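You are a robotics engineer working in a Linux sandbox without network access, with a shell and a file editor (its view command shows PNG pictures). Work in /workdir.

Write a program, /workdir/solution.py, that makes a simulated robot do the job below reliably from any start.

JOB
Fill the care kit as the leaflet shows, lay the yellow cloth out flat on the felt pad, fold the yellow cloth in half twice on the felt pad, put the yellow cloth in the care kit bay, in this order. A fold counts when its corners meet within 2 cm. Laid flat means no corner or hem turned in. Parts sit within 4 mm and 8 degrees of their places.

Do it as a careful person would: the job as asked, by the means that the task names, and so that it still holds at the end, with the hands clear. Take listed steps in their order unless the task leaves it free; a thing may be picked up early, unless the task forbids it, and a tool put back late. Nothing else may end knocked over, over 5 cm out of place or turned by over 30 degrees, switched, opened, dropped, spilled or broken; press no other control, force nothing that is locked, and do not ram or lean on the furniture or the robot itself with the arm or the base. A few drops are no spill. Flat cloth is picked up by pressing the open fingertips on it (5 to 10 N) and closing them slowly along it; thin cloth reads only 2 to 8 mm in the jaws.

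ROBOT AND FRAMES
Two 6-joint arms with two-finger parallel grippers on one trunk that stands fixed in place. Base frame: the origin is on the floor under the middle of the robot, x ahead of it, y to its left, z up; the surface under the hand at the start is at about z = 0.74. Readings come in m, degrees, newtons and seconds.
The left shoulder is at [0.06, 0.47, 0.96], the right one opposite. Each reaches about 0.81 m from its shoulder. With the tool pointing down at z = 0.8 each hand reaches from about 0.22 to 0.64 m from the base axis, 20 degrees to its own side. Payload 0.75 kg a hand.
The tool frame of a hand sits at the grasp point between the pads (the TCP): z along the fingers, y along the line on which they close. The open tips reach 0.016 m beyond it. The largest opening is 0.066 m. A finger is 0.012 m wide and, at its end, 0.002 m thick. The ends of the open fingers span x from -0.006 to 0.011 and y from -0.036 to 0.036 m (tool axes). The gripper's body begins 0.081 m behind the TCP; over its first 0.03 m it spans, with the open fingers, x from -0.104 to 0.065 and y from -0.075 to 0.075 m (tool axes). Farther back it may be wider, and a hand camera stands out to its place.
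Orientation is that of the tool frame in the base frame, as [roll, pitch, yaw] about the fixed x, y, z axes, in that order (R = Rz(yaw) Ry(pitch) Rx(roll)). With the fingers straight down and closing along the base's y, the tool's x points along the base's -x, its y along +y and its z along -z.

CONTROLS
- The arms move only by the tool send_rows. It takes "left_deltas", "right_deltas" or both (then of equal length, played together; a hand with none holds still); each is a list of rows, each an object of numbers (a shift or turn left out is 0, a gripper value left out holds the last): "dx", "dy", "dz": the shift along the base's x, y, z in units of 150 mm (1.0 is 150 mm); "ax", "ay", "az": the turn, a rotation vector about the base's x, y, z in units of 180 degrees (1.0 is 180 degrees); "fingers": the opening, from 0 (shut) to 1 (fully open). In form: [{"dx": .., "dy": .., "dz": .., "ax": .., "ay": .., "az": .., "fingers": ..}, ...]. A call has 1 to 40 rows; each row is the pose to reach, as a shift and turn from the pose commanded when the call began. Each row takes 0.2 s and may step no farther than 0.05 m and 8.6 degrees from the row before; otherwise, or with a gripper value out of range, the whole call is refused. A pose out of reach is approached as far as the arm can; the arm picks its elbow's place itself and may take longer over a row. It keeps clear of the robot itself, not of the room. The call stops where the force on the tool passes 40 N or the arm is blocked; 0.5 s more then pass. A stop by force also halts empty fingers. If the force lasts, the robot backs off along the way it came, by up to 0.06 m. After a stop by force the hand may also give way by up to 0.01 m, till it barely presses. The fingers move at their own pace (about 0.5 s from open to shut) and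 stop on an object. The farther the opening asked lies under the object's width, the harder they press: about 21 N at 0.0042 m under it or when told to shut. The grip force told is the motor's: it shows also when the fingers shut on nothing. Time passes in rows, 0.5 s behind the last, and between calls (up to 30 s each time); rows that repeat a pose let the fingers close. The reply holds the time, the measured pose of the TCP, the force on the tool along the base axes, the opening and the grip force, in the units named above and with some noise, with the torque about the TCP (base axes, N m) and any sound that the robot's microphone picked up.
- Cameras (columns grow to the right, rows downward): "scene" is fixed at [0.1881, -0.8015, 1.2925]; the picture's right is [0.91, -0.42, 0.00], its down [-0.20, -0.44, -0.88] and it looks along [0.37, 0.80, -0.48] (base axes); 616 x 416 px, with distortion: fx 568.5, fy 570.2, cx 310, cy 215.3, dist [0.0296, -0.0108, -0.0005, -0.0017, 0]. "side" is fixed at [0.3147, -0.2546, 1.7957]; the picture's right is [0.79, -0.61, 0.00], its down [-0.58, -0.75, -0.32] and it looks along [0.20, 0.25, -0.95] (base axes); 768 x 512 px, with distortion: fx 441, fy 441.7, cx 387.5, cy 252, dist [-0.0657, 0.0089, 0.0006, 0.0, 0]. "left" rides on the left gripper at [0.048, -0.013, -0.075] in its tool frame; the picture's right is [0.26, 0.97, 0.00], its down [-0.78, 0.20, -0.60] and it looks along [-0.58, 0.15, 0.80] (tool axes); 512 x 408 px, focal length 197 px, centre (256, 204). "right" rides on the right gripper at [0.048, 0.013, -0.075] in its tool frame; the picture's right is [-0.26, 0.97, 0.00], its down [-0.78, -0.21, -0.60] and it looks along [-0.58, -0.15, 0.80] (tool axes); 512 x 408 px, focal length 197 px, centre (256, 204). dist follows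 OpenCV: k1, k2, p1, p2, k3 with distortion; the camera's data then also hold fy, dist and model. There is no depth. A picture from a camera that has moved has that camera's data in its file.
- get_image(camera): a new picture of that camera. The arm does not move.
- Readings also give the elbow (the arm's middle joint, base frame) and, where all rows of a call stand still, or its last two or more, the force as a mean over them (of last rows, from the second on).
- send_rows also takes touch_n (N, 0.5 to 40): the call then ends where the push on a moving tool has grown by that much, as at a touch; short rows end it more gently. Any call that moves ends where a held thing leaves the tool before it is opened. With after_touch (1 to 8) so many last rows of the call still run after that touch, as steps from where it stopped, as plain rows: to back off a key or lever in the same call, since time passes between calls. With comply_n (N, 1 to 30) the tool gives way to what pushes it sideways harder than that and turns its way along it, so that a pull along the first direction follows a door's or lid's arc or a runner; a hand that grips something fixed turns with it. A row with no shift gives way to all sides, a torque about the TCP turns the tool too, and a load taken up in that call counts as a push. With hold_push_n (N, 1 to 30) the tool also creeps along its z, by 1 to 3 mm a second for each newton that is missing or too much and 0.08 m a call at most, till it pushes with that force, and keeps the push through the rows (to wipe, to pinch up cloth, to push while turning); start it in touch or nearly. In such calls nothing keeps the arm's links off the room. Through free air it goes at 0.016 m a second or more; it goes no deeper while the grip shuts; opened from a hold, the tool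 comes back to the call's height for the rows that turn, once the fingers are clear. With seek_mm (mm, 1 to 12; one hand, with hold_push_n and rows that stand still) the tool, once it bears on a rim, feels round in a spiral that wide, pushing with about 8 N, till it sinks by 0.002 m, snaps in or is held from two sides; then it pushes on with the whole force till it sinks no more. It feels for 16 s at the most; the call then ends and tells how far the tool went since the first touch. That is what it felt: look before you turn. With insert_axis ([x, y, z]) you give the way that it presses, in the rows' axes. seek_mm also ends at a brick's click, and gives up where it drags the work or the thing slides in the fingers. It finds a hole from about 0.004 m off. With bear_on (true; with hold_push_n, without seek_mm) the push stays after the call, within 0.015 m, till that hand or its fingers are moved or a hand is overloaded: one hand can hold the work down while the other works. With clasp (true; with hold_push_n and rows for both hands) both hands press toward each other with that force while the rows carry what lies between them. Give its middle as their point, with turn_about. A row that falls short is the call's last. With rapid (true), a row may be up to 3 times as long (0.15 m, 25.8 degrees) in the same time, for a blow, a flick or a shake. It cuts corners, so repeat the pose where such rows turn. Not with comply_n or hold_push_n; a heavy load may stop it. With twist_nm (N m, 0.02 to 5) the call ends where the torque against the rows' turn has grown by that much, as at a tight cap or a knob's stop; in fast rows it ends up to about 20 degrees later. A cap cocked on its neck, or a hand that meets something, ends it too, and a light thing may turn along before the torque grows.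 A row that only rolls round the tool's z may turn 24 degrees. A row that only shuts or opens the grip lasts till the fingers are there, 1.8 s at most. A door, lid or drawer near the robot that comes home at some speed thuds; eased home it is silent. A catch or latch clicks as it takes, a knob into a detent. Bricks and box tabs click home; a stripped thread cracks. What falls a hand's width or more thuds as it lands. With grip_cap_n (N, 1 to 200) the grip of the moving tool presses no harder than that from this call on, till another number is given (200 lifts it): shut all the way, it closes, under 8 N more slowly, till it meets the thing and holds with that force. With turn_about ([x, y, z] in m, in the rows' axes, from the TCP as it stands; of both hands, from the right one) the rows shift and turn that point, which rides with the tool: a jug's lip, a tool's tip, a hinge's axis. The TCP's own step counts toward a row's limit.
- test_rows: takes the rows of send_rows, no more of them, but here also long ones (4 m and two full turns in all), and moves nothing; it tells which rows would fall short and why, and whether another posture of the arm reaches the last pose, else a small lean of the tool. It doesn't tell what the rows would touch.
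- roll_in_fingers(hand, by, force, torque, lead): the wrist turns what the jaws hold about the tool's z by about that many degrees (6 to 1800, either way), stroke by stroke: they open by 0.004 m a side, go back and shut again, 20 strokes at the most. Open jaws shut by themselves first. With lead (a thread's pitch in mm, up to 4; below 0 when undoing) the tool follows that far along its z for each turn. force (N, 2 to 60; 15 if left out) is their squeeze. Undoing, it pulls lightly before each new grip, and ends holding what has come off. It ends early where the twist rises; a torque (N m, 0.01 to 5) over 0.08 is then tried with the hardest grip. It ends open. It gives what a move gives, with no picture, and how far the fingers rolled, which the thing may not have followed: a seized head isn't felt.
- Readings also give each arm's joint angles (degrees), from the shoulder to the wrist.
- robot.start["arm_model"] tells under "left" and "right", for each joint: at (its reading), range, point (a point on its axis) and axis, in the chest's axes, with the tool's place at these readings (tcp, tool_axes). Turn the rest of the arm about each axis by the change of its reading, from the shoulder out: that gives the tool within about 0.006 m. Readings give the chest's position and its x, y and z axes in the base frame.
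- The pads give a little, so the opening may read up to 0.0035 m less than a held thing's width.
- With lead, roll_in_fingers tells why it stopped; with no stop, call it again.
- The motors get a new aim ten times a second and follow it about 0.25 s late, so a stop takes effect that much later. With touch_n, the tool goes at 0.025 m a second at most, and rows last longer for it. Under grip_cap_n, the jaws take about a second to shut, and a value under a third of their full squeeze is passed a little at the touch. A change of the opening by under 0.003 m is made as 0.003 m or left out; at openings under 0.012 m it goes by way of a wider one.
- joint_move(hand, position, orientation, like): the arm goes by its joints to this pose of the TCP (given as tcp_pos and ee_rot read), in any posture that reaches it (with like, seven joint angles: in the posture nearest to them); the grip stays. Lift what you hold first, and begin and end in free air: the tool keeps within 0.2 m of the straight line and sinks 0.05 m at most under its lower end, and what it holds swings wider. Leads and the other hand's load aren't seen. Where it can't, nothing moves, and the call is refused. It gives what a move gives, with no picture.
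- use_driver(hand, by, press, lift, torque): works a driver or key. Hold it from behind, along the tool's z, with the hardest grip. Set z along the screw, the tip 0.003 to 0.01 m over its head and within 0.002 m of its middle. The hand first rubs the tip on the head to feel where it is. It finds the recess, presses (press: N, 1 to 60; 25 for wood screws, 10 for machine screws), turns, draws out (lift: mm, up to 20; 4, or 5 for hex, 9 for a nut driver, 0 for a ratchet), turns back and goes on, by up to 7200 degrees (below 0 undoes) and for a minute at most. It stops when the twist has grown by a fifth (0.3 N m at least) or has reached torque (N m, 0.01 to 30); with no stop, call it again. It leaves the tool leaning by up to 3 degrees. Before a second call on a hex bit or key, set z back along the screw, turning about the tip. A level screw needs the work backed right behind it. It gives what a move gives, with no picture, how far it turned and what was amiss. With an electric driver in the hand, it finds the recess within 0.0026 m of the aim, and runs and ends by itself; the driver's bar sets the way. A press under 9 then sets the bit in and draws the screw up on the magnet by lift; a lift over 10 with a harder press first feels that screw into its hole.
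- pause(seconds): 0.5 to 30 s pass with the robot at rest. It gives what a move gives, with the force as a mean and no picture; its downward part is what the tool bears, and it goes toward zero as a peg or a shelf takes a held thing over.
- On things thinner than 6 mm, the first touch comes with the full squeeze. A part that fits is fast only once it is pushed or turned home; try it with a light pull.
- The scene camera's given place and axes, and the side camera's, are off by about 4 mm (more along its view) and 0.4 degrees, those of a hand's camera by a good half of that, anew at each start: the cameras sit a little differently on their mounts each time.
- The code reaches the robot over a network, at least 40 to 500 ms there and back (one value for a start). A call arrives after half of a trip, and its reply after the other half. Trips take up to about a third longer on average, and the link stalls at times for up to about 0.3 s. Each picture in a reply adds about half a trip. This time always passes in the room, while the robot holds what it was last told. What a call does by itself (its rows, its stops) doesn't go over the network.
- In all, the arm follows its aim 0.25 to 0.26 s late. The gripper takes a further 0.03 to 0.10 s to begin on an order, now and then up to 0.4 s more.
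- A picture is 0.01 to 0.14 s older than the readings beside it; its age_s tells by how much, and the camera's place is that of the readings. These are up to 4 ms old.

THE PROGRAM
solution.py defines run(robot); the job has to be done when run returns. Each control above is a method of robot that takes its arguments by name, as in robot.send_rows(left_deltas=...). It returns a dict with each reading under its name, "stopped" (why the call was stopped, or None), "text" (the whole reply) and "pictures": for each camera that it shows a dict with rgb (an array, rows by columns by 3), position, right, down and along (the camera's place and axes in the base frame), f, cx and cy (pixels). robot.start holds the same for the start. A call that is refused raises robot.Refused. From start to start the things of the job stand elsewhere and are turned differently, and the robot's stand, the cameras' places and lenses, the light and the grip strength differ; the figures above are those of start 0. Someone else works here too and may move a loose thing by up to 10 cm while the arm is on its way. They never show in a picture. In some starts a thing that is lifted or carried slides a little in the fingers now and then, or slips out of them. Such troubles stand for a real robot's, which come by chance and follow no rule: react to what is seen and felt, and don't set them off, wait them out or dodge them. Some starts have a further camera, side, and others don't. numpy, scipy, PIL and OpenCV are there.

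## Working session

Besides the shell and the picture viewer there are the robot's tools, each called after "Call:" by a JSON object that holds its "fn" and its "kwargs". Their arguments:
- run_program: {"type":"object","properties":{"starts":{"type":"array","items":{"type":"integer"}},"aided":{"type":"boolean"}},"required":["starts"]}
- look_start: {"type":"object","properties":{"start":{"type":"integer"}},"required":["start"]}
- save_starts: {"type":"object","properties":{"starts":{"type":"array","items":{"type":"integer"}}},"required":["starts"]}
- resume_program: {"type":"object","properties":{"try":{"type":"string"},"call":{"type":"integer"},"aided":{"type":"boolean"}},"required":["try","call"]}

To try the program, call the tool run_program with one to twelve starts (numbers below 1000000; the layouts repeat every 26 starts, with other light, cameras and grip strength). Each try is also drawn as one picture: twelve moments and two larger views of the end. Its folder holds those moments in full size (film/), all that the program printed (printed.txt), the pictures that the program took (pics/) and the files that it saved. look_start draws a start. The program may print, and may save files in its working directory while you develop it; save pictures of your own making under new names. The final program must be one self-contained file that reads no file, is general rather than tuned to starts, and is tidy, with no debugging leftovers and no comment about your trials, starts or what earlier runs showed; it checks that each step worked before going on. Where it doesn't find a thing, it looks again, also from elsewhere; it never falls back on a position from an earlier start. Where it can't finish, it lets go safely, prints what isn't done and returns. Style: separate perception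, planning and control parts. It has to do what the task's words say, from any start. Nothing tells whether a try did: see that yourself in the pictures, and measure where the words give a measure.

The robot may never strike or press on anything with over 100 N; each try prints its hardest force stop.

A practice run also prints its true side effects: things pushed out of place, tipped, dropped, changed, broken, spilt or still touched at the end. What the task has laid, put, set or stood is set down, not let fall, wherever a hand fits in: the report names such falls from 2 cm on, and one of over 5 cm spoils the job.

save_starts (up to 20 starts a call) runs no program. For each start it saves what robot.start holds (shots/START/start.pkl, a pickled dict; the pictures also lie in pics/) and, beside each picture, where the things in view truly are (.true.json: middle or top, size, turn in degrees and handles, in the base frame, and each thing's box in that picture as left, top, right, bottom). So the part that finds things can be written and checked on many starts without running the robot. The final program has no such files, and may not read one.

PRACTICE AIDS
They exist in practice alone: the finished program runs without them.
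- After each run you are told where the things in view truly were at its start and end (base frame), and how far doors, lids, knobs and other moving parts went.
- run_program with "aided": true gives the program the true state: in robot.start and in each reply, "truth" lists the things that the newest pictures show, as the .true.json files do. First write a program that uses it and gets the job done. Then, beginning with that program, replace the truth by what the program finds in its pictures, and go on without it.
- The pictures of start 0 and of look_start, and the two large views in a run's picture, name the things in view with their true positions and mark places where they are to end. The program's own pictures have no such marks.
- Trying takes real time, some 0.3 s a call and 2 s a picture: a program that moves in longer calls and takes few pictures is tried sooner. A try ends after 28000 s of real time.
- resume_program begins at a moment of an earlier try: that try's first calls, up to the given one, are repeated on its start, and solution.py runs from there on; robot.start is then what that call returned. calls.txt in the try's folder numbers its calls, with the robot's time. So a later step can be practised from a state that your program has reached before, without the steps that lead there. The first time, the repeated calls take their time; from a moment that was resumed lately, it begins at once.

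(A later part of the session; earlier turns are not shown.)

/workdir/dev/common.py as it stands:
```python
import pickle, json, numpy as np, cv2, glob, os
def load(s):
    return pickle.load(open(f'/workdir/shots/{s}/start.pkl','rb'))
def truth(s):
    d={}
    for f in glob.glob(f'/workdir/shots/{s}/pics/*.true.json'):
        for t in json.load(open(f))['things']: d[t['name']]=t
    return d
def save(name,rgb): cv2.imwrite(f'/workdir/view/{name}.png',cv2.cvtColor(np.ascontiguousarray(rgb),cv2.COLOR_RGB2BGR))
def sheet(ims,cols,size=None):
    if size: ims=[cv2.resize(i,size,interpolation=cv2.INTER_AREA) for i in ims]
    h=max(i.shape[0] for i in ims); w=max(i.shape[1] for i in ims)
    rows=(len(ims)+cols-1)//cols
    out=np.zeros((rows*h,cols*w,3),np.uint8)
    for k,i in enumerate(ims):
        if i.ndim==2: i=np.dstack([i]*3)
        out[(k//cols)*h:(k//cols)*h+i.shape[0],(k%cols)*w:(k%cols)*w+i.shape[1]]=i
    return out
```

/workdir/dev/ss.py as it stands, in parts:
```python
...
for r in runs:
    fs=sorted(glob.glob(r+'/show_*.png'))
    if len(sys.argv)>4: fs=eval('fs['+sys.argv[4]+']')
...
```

View /workdir/view/a.png

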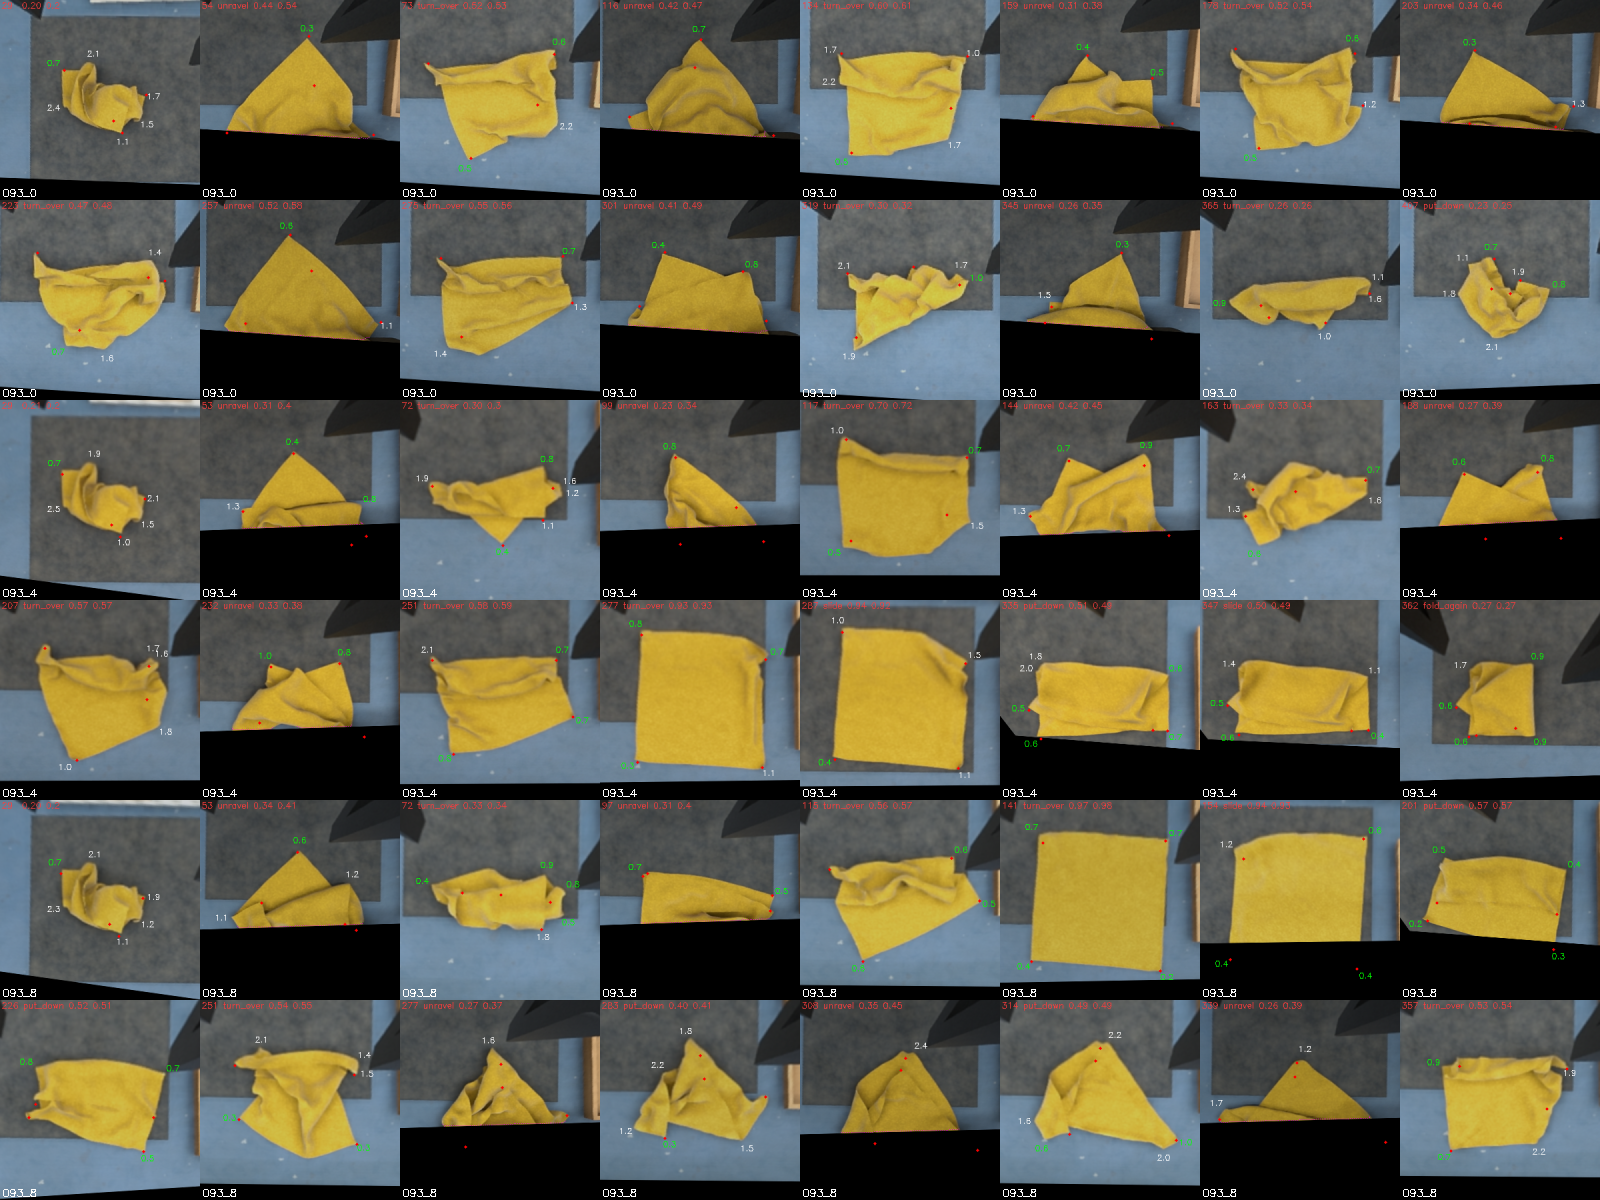

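```bash
cd /workdir; cat dev/raw.py; python dev/raw.py 093_start8 lower_corners 4 400
```

```text
"""raw pictures by call number or tag: raw.py run sel,sel cols [width]"""
import sys; from common import *
runs=sorted(glob.glob('/workdir/runs/*'))[-1:] if sys.argv[1]=='last' else sum([sorted(glob.glob(f"/workdir/runs/{r}"+("" if "start" in r else "*"))) for r in sys.argv[1].split(',')],[])
w=int(sys.argv[4]) if len(sys.argv)>4 else 400; ims=[]
for r in runs:
  for e in pickle.load(open(r+'/log.pkl','rb'))['log']:
    if str(e['n']) in sys.argv[2].split(',') or e['tag'] in sys.argv[2].split(','):
        im=e['pic']['rgb']
        if os.environ.get('CROP'): im=eval('im['+os.environ['CROP']+']')
        im=cv2.resize(im,(w,w*im.shape[0]//im.shape[1]),interpolation=cv2.INTER_AREA); cv2.putText(im,f"{os.path.basename(r).replace('start','')} {e['n']} {e['cam']} {e['tag']}",(4,14),0,.45,(255,0,0),1); ims.append(im)
h=max(i.shape[0] for i in ims); ims=[np.pad(i,((0,h-i.shape[0]),(0,0),(0,0))) for i in ims]
b=sheet(ims,int(sys.argv[3]))
if os.environ.get('ADD'):
    a=cv2.imread('/workdir/view/a.png')[...,::-1]; b=np.vstack([np.pad(i,((0,0),(0,max(a.shape[1],b.shape[1])-i.shape[1]),(0,0))) for i in (a,b)])
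save('a',b)
```

View /workdir/view/a.png

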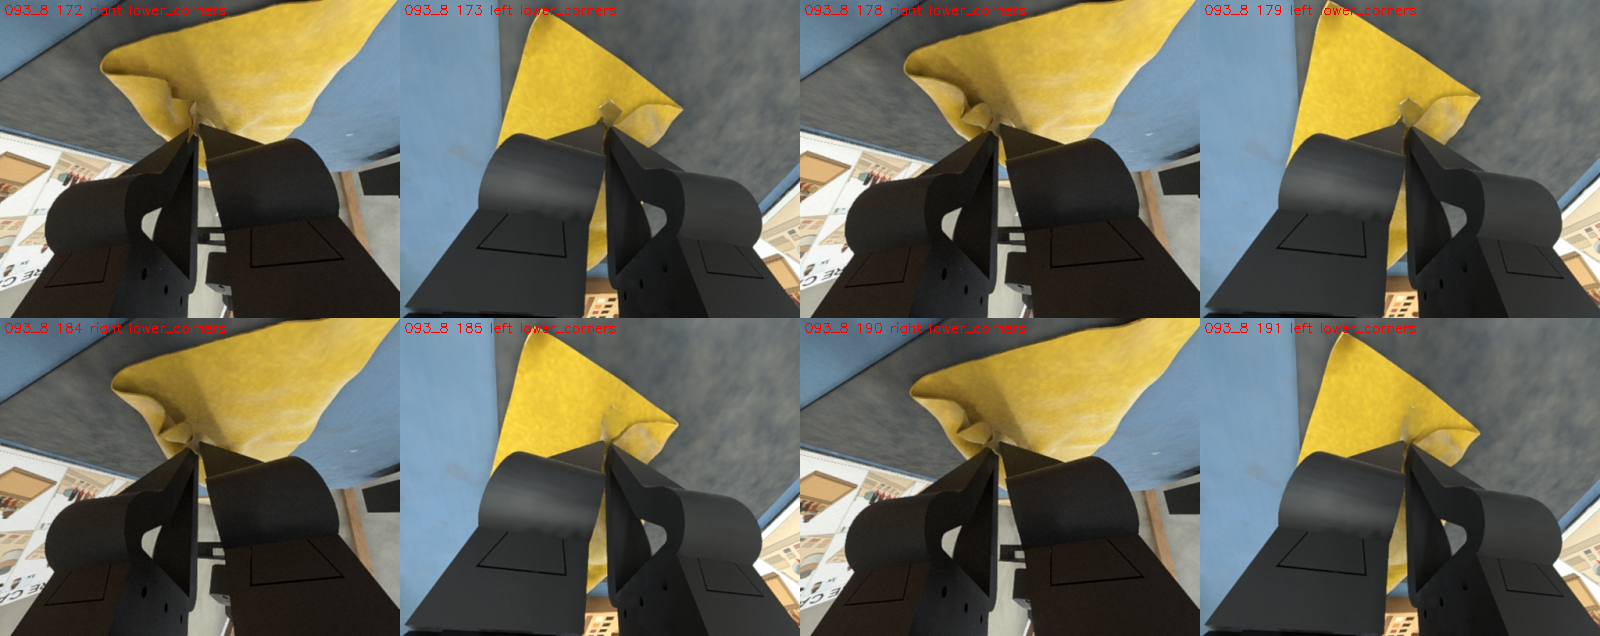

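```bash
cd /workdir/dev; cat > o_tri.py <<'E'
from common import *
ims=[]
for r in sorted(glob.glob('/workdir/runs/093*')):
    L=pickle.load(open(r+'/log.pkl','rb'))['log']; tags={e['n']:e['tag'] for e in L}
    for f in sorted(glob.glob(r+'/show_*.png')):
        n=int(f[-8:-4])
        if tags.get(n)=='unravel':
            im=cv2.imread(f)[:215,20:280,::-1].copy(); cv2.putText(im,r.split('start')[1]+':'+str(n),(2,208),0,.6,(255,255,255),1); ims.append(cv2.resize(im,(156,129),interpolation=cv2.INTER_AREA))
print(len(ims)); save('a',sheet(ims,10))
E
python o_tri.py
```

```text
61
```

View /workdir/view/a.png

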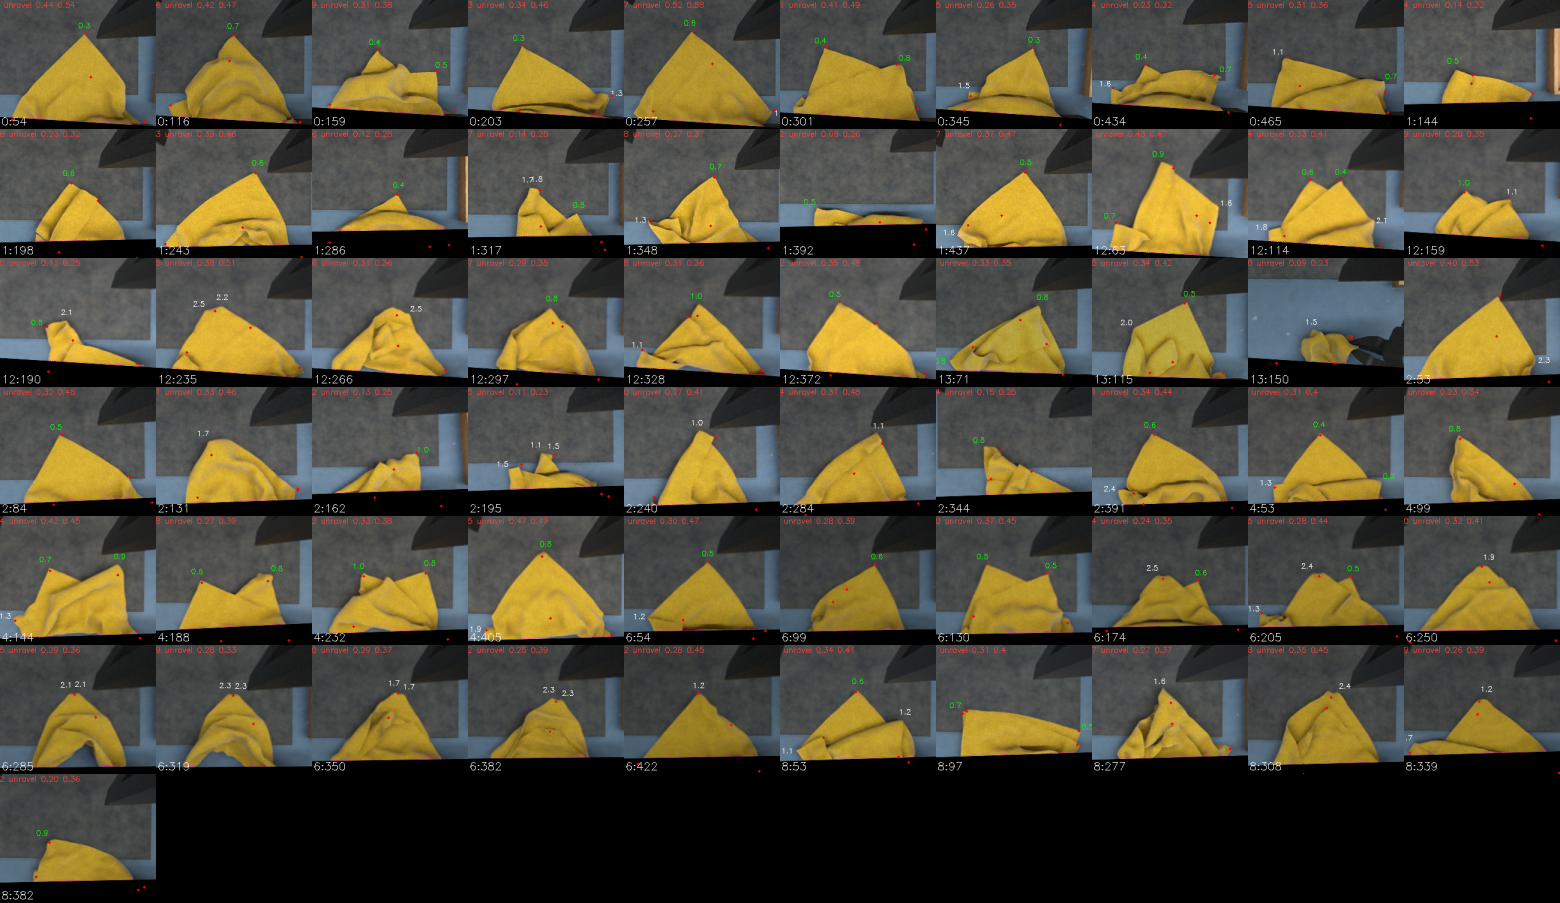

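```bash
cd /workdir; grep -E "stop " runs/093_start6/log.txt | cut -c1-160 | head -5; grep -iE "force" runs/093_start6/calls.txt | cut -c1-200 | head -8; sed -n 1,3p runs/093_start6/calls.txt | cut -c1-200; grep -B6 "MISHAP2" runs/093_start13/log.txt | cut -c1-160; cat dev/src/a_geometry.py | sed -n 1,193p
```

```text
1 2.0 s joint_move
2 3.7 s joint_move
3 4.0 s get_image
  catch [ 0.032  0.083 -0.28 ] [-48. -93.   4.] [24, 38, -28]
  caught 0.0016 [-14, -32, 46]
lane [0.365 0.064 0.743] 0 0.0
   reg left tray r0 sup 0.90 n 164 chi 11.4
MISHAP no corner lies next to the held one
[150] t=283 put_down
MISHAP2 refused: row 1 steps farther than a row can; nothing moved
import itertools
from contextlib import suppress
from dataclasses import dataclass, field

import cv2
import numpy as np
from scipy import ndimage
from scipy.optimize import linear_sum_assignment
from scipy.spatial.distance import cdist
from scipy.spatial.transform import Rotation

# ======================================================================================
# Geometry and kinematics
# ======================================================================================

UP = np.array([0.0, 0.0, 1.0])
DEG = np.pi / 180


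def unit(v):
    v = np.asarray(v, float)
    return v / (np.linalg.norm(v, axis=-1, keepdims=True) + 1e-12)


def wrap(angle, period=2 * np.pi):
    return (angle + period / 2) % period - period / 2


def _plane_turn(angle, i, j):
    angle = np.asarray(angle, float)
    R = np.zeros(angle.shape + (3, 3))
    R[..., 3 - i - j, 3 - i - j] = 1
    R[..., i, i] = R[..., j, j] = np.cos(angle)
    R[..., j, i] = np.sin(angle)
    R[..., i, j] = -np.sin(angle)
    return R


def rot_y(angle):
    return _plane_turn(angle, 2, 0)


def rot_z(angle):
    return _plane_turn(angle, 0, 1)


def rot_exp(vector):
    return Rotation.from_rotvec(vector).as_matrix()


def rot_log(R):
    return Rotation.from_matrix(R).as_rotvec()


def heading_vector(angle):
    return np.array([np.cos(angle), np.sin(angle), 0.0])


def tool_rotation(heading, lean):
    """Fingers down, closing level and across `heading`, their tips swung toward it by `lean`."""
    return rot_z(heading) @ rot_y(np.pi - np.asarray(lean, float))


@dataclass
class Pose:
    R: np.ndarray
    p: np.ndarray

    def __matmul__(self, other):
        return Pose(self.R @ other.R, self.R @ other.p + self.p)

    def inverse(self):
        return Pose(self.R.T, -self.R.T @ self.p)

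    def apply(self, points):
        return np.asarray(points) @ self.R.T + self.p

    def local(self, points):
        return (np.asarray(points) - self.p) @ self.R

    def shifted(self, shift):
        return Pose(self.R, self.p + shift)

    def raised(self, height):
        return self.shifted(UP * height)

    def nudged(self, step):
        """Turned about its own origin by step[:3] and shifted by step[3:], in the parent's axes."""
        return Pose(rot_exp(step[:3]) @ self.R, self.p + step[3:])

    def step_to(self, other):
        return np.r_[rot_log(other.R @ self.R.T), other.p - self.p]

    @property
    def yaw(self):
        return np.arctan2(self.R[1, 0], self.R[0, 0])


def upright(x, y, z, yaw=0.0):
    return Pose(rot_z(yaw), np.array([x, y, z], float))


def freedom(pose, turns=(), shifts=(), pivot=None):
    """Nudges of a pose, one a column: turns about axes through a pivot, and shifts."""
    arm = np.zeros(3) if pivot is None else pose.p - pivot
    columns = [np.r_[turn, np.cross(turn, arm)] for turn in turns]
    return np.array(columns + [np.r_[0, 0, 0, shift] for shift in shifts]).T


def sliding(pose, shift, turn):
    """The freedom of a thing that rests on a level surface."""
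    return freedom(pose, [UP * turn], np.eye(3)[:2] * shift)


class Kinematics:
    """One arm: waist, shoulder, elbow and a spherical wrist. Joint values are its readings in radians."""

    JOINTS = [0, 1, 3, 4, 5, 6]
    REACH = 0.600
    EASY = np.array([0, 0, 0, 0, 1.0, 0])      # picks the posture with the wrist bent downward

    def __init__(self, model, chest):
        points = np.array(model["point"]) + chest
        self.side = float(np.sign(model["axis"][0][2]))
        self.shoulder = points[1]
        upper = points[3] - points[1]
        self.upper = np.linalg.norm(upper)
        self.fore = np.linalg.norm(points[5] - points[3])
        self.hand = np.linalg.norm(np.array(model["tcp"]) + chest - points[5])
        outward = upper @ heading_vector(self.side * model["at"][0] * DEG)
        self.crook = np.arctan2(outward, upper[2]) - model["at"][1] * DEG
        self.limits = np.array(model["range"])[self.JOINTS] * DEG

    def chain(self, q):
        """Joint axes, points on them, tool rotation and TCP, for one posture or an array of them."""
        q = np.asarray(q, float)
        waist = rot_z(self.side * q[..., 0])
        upper = waist @ rot_y(q[..., 1] + self.crook)
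        fore = waist @ rot_y(q[..., 1] + q[..., 2])
        rolled = fore @ rot_z(self.side * q[..., 3])
        tool = rolled @ rot_y(q[..., 4]) @ rot_z(self.side * q[..., 5])
        elbow = self.shoulder + self.upper * upper[..., 2]
        wrist = elbow + self.fore * fore[..., 2]
        shoulder = np.broadcast_to(self.shoulder, elbow.shape)
        axes = [self.side * waist[..., 2], waist[..., 1], waist[..., 1],
                self.side * fore[..., 2], rolled[..., 1], self.side * tool[..., 2]]
        points = [shoulder, shoulder, elbow, wrist, wrist, wrist]
        return np.stack(axes, -2), np.stack(points, -2), tool, wrist + self.hand * tool[..., 2]

    def forward(self, q):
        return Pose(*self.chain(q)[2:])

    def jacobian(self, q):
        axes, points, _, tcp = self.chain(q)
        return np.vstack([axes.T, np.cross(axes, tcp - points).T])

    def postures(self, R, p):
        """Both elbow-up postures for tool poses, shape (..., 2, 6), and the wrist's distance from the shoulder."""
        w = p - self.hand * R[..., 2] - self.shoulder
        azimuth = np.arctan2(w[..., 1], w[..., 0])
        span = np.linalg.norm(w, axis=-1)
        cosine = (span ** 2 - self.upper ** 2 - self.fore ** 2) / (2 * self.upper * self.fore)
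        bend = np.arccos(np.clip(cosine, -1, 1))
        upper = np.arctan2(np.hypot(w[..., 0], w[..., 1]), w[..., 2]) - np.arctan2(
            self.fore * np.sin(bend), self.upper + self.fore * np.cos(bend))
        M = np.swapaxes(rot_z(azimuth) @ rot_y(upper + bend), -1, -2) @ R
        pitch = np.arccos(np.clip(M[..., 2, 2], -1, 1))
        roll = np.arctan2(M[..., 1, 2], M[..., 0, 2])
        spin = np.arctan2(M[..., 2, 1], -M[..., 2, 0])
        arm = [self.side * azimuth, upper - self.crook, bend + self.crook]
        plain = np.stack(arm + [self.side * roll, pitch, self.side * spin], -1)
        flipped = np.stack(arm + [wrap(self.side * roll + np.pi), -pitch, wrap(self.side * spin + np.pi)], -1)
        return np.stack([plain, flipped], -2), span

    def within_limits(self, q, margin=3 * DEG):
        return np.all((q > self.limits[:, 0] + margin) & (q < self.limits[:, 1] - margin), axis=-1)

    def inverse(self, pose, near, reach=REACH, margin=3 * DEG):
        """The posture for a pose that lies nearest to `near`, or None where there is none."""
        options, span = self.postures(pose.R, pose.p)
        options = [q for q in options if self.within_limits(q, margin)]
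        if span > reach or not options:
            return None
        return min(options, key=lambda q: np.abs(q - near).sum())

    def gravity_torque(self, q):
        axes, points, _, tcp = self.chain(q)
        links = [(0.8, (points[1] + points[2]) / 2, 2), (0.75, (points[2] + points[3]) / 2, 3),
                 (0.6, (points[3] + tcp) / 2, 6)]
        torque = np.zeros(6)
        for mass, centre, carriers in links:
            torque[:carriers] -= 9.81 * mass * (axes * np.cross(centre - points, UP)).sum(1)[:carriers]
        return torque
```

```bash
cd /workdir; grep -vE "^ +(reg|choose)" runs/093_start6/log.txt | sed -n 28,50p | cut -c1-130; grep -c . runs/093_start6/calls.txt; grep -E "stop|N$" runs/093_start6/calls.txt | head; python - <<'E'
import pickle,numpy as np
m=pickle.load(open('/workdir/shots/0/start.pkl','rb'))['arm_model']; print(m['right']['range'])
E
cat dev/src/d_planning.py | sed -n 1,110p
```

```text
  pinch left 0.2 [22, 11, -26] [4.0, 3.0, 4.0] gap 0.003
[138] t=290 turn_over
lane [0.3   0.018 0.743] 0 0.1
ck 145
shape 0.328 [0.6  0.85] 0.65 [0.7, 1.2, 4.5, 1.3] (0.34, [[0, 0, 0], [-95, -63, -20], [57, -107, -17], [13, -235, -13]], [116, 122
[149] t=317 unravel
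  pinch left None [-26, -29, -12] [0.0, -3.0, 4.0] gap 0.002
  catch [ 0.021  0.022 -0.301] [ -8. -19.   4.] [-8, 3, 25]
  caught 0.0022 [-13, 7, 25]
lane [0.31  0.018 0.743] 0 0.0
MISHAP no corner lies next to the held one
[174] t=374 put_down
ck 177
shape 0.46 [0.61 1.19] 0.63 [1.9, 1.0, 2.5, 0.9] (0.48, [[0, 0, 0], [115, 116, 3], [-6, 339, 0], [118, 197, 17]], [82, 163, 189, 2
[180] t=383 unravel
  pinch left None [-24, -58, -5] [1.0, -1.0, 3.0] gap 0.0047
  catch [-0.055 -0.    -0.232] [-2. -3.  0.] [-8, 21, 34]
  caught 0.0015 [-6, 0, 37]
lane [0.31  0.018 0.743] 0 0.0
  pinch left 1.2 [15, 4, -8] [3.0, -0.0, 3.0] gap 0.0085
[213] t=459 turn_over
lane [0.3   0.018 0.743] 0 0.1
ck 220
437
[[-175.0, 175.0], [-104.0, 70.0], [0.0, 0.0], [2.0, 178.0], [-175.0, 175.0], [-105.0, 126.0], [-175.0, 175.0]]


# ======================================================================================
# Planning: clearances, grasps and places to look from
# ======================================================================================

CLEAR_HEIGHT = TABLE + 0.115      # over everything on the table but the leaflet


def _wireframe(corners, spacing):
    """Points on all lines between corners."""
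    points = [np.linspace(a, b, int(np.linalg.norm(b - a) / spacing) + 2) for a, b in itertools.combinations(corners, 2)]
    points = np.vstack(points)
    return points[np.unique(np.round(points / spacing), axis=0, return_index=True)[1]]


FINGER_POINTS = np.vstack([FINGER[0], _wireframe(FINGER[0], 0.005), _wireframe(FINGER[1][:6], 0.012)])
BODY_POINTS = np.vstack([_wireframe(np.array(list(itertools.product(*box.T))), 0.022) for box in GRIPPER]
                        + [list(itertools.product(*box.T)) for box in GRIPPER])


def finger_points(gap):
    return np.vstack([(FINGER_POINTS + [0, gap / 2, 0]) * [1, side, 1] for side in (1, -1)])


class Limb:
    """An arm where it stands, as a thing for the other one to keep clear of."""

    def __init__(self, hand):
        _, joints, _, _ = hand.kin.chain(hand.posture)
        self.balls = np.vstack([hand.pose.apply(BALLS[:, :3]), np.linspace(joints[2], joints[3], 8)])
        self.radii = np.r_[BALLS[:, 3], np.full(8, FOREARM_RADIUS)] + 0.01
        self.middle, self.extent = joints[3], 0.35

    def distance(self, points):
        return (np.linalg.norm(points[..., None, :] - self.balls, axis=-1) - self.radii).min(-1)


def room(points, things):
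    """How far points are from the table and the things."""
    free = points[..., 2] - TABLE
    for thing in things:
        near = np.linalg.norm(points - thing.middle, axis=-1) < thing.extent + 0.07
        free[near] = np.minimum(free[near], thing.distance(points[near]))
    return np.minimum(free, 0.07)


def clearance(kin, postures, gap, things, target=None):
    """For each posture, how far the arm keeps from the things. The fingers may be close to the target."""
    _, joints, R, tcp = kin.chain(postures)
    around = [*things, target] if target else things
    fingers = room(finger_points(gap) @ R.swapaxes(-1, -2) + tcp[:, None], things).min(1)
    body = room(BODY_POINTS @ R.swapaxes(-1, -2) + tcp[:, None], around).min(1)
    forearm = room(np.linspace(joints[:, 2], joints[:, 3], 8, axis=1), around).min(1) - FOREARM_RADIUS
    return np.min([fingers, body - 0.004, forearm], axis=0)


def lowest(pose, gap=OPENING, held=None):
    """The height of the lowest point of the gripper and of a thing that it holds."""
    points = [finger_points(gap), BODY_POINTS] + ([held.pose.apply(held.shape.corners)] if held else [])
    return pose.apply(np.vstack(points))[:, 2].min()


def aloft(pose, held=None):
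    """The pose raised till the hand can travel over everything."""
    return pose.raised(max(0.0, CLEAR_HEIGHT - lowest(pose, held=held)))


def workable(kin, R, p):
    """For many poses: the handier posture, and how awkward it is (infinite where there is none)."""
    options, span = kin.postures(R, p)
    strain = (np.abs(options[..., 3]) / (70 * DEG)) ** 2 + (np.abs(options[..., 5]) / (140 * DEG)) ** 4
    strain += np.maximum(0, 30 - np.abs(options[..., 4]) / DEG) / 10
    strain += (np.maximum(0, span - 0.57)[..., None] / 0.016) ** 2
    strain[~kin.within_limits(options) | (span > kin.REACH)[..., None] | (np.abs(options[..., 4]) < 10 * DEG)] = np.inf
    choice = np.argmin(strain, axis=-1)
    rows = np.arange(len(choice))
    return options[rows, choice], strain[rows, choice]


@dataclass
class Grasp:
    """A way to hold a part. Grasps of the same `hold` sit alike on the part, but for its symmetry."""

    arm: object
    hold: tuple
    tool: Pose
    posture: np.ndarray
    width: float
    gap: float
    cost: float


def grasps(arm, part, pose, things, spares):
    """All ways in which an arm can hold a part at a pose, the fingers open beyond it by one of the spares."""
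    azimuths = range(0, 360, 10 if part.shape.round else 90)
    ways = np.array(list(itertools.product(azimuths, range(0, 91, 5), part.grips)))
    R = pose.R @ tool_rotation(ways[:, 0] * DEG, ways[:, 1] * DEG)
    p = pose.apply(UP * ways[:, 2:]) - R @ PADS
    postures, costs = workable(arm.kin, R, p)
    raised, raised_costs = workable(arm.kin, R, p + UP * 0.08)
    costs += (np.maximum(0, np.abs(ways[:, 1] - 15) - 8) / 24) ** 2 + 20 * (ways[:, 2] - part.grips[0])
    usable = np.isfinite(costs + raised_costs) & (np.abs(raised - postures).max(1) < 50 * DEG) & (np.abs(R[:, 2, 1]) < 0.2)
    widths = np.round([part.width(azimuth * DEG, height) for azimuth, _, height in ways], 4)
    found = []
    for width in set(widths[usable]):
        left = np.flatnonzero(usable & (widths == width))
        for rank, spare in enumerate(spares):
            gap = min(width + spare, OPENING)
            free = clearance(arm.kin, postures[left], gap, things, Thing(part.shape, pose)) if len(left) else np.zeros(0)
```

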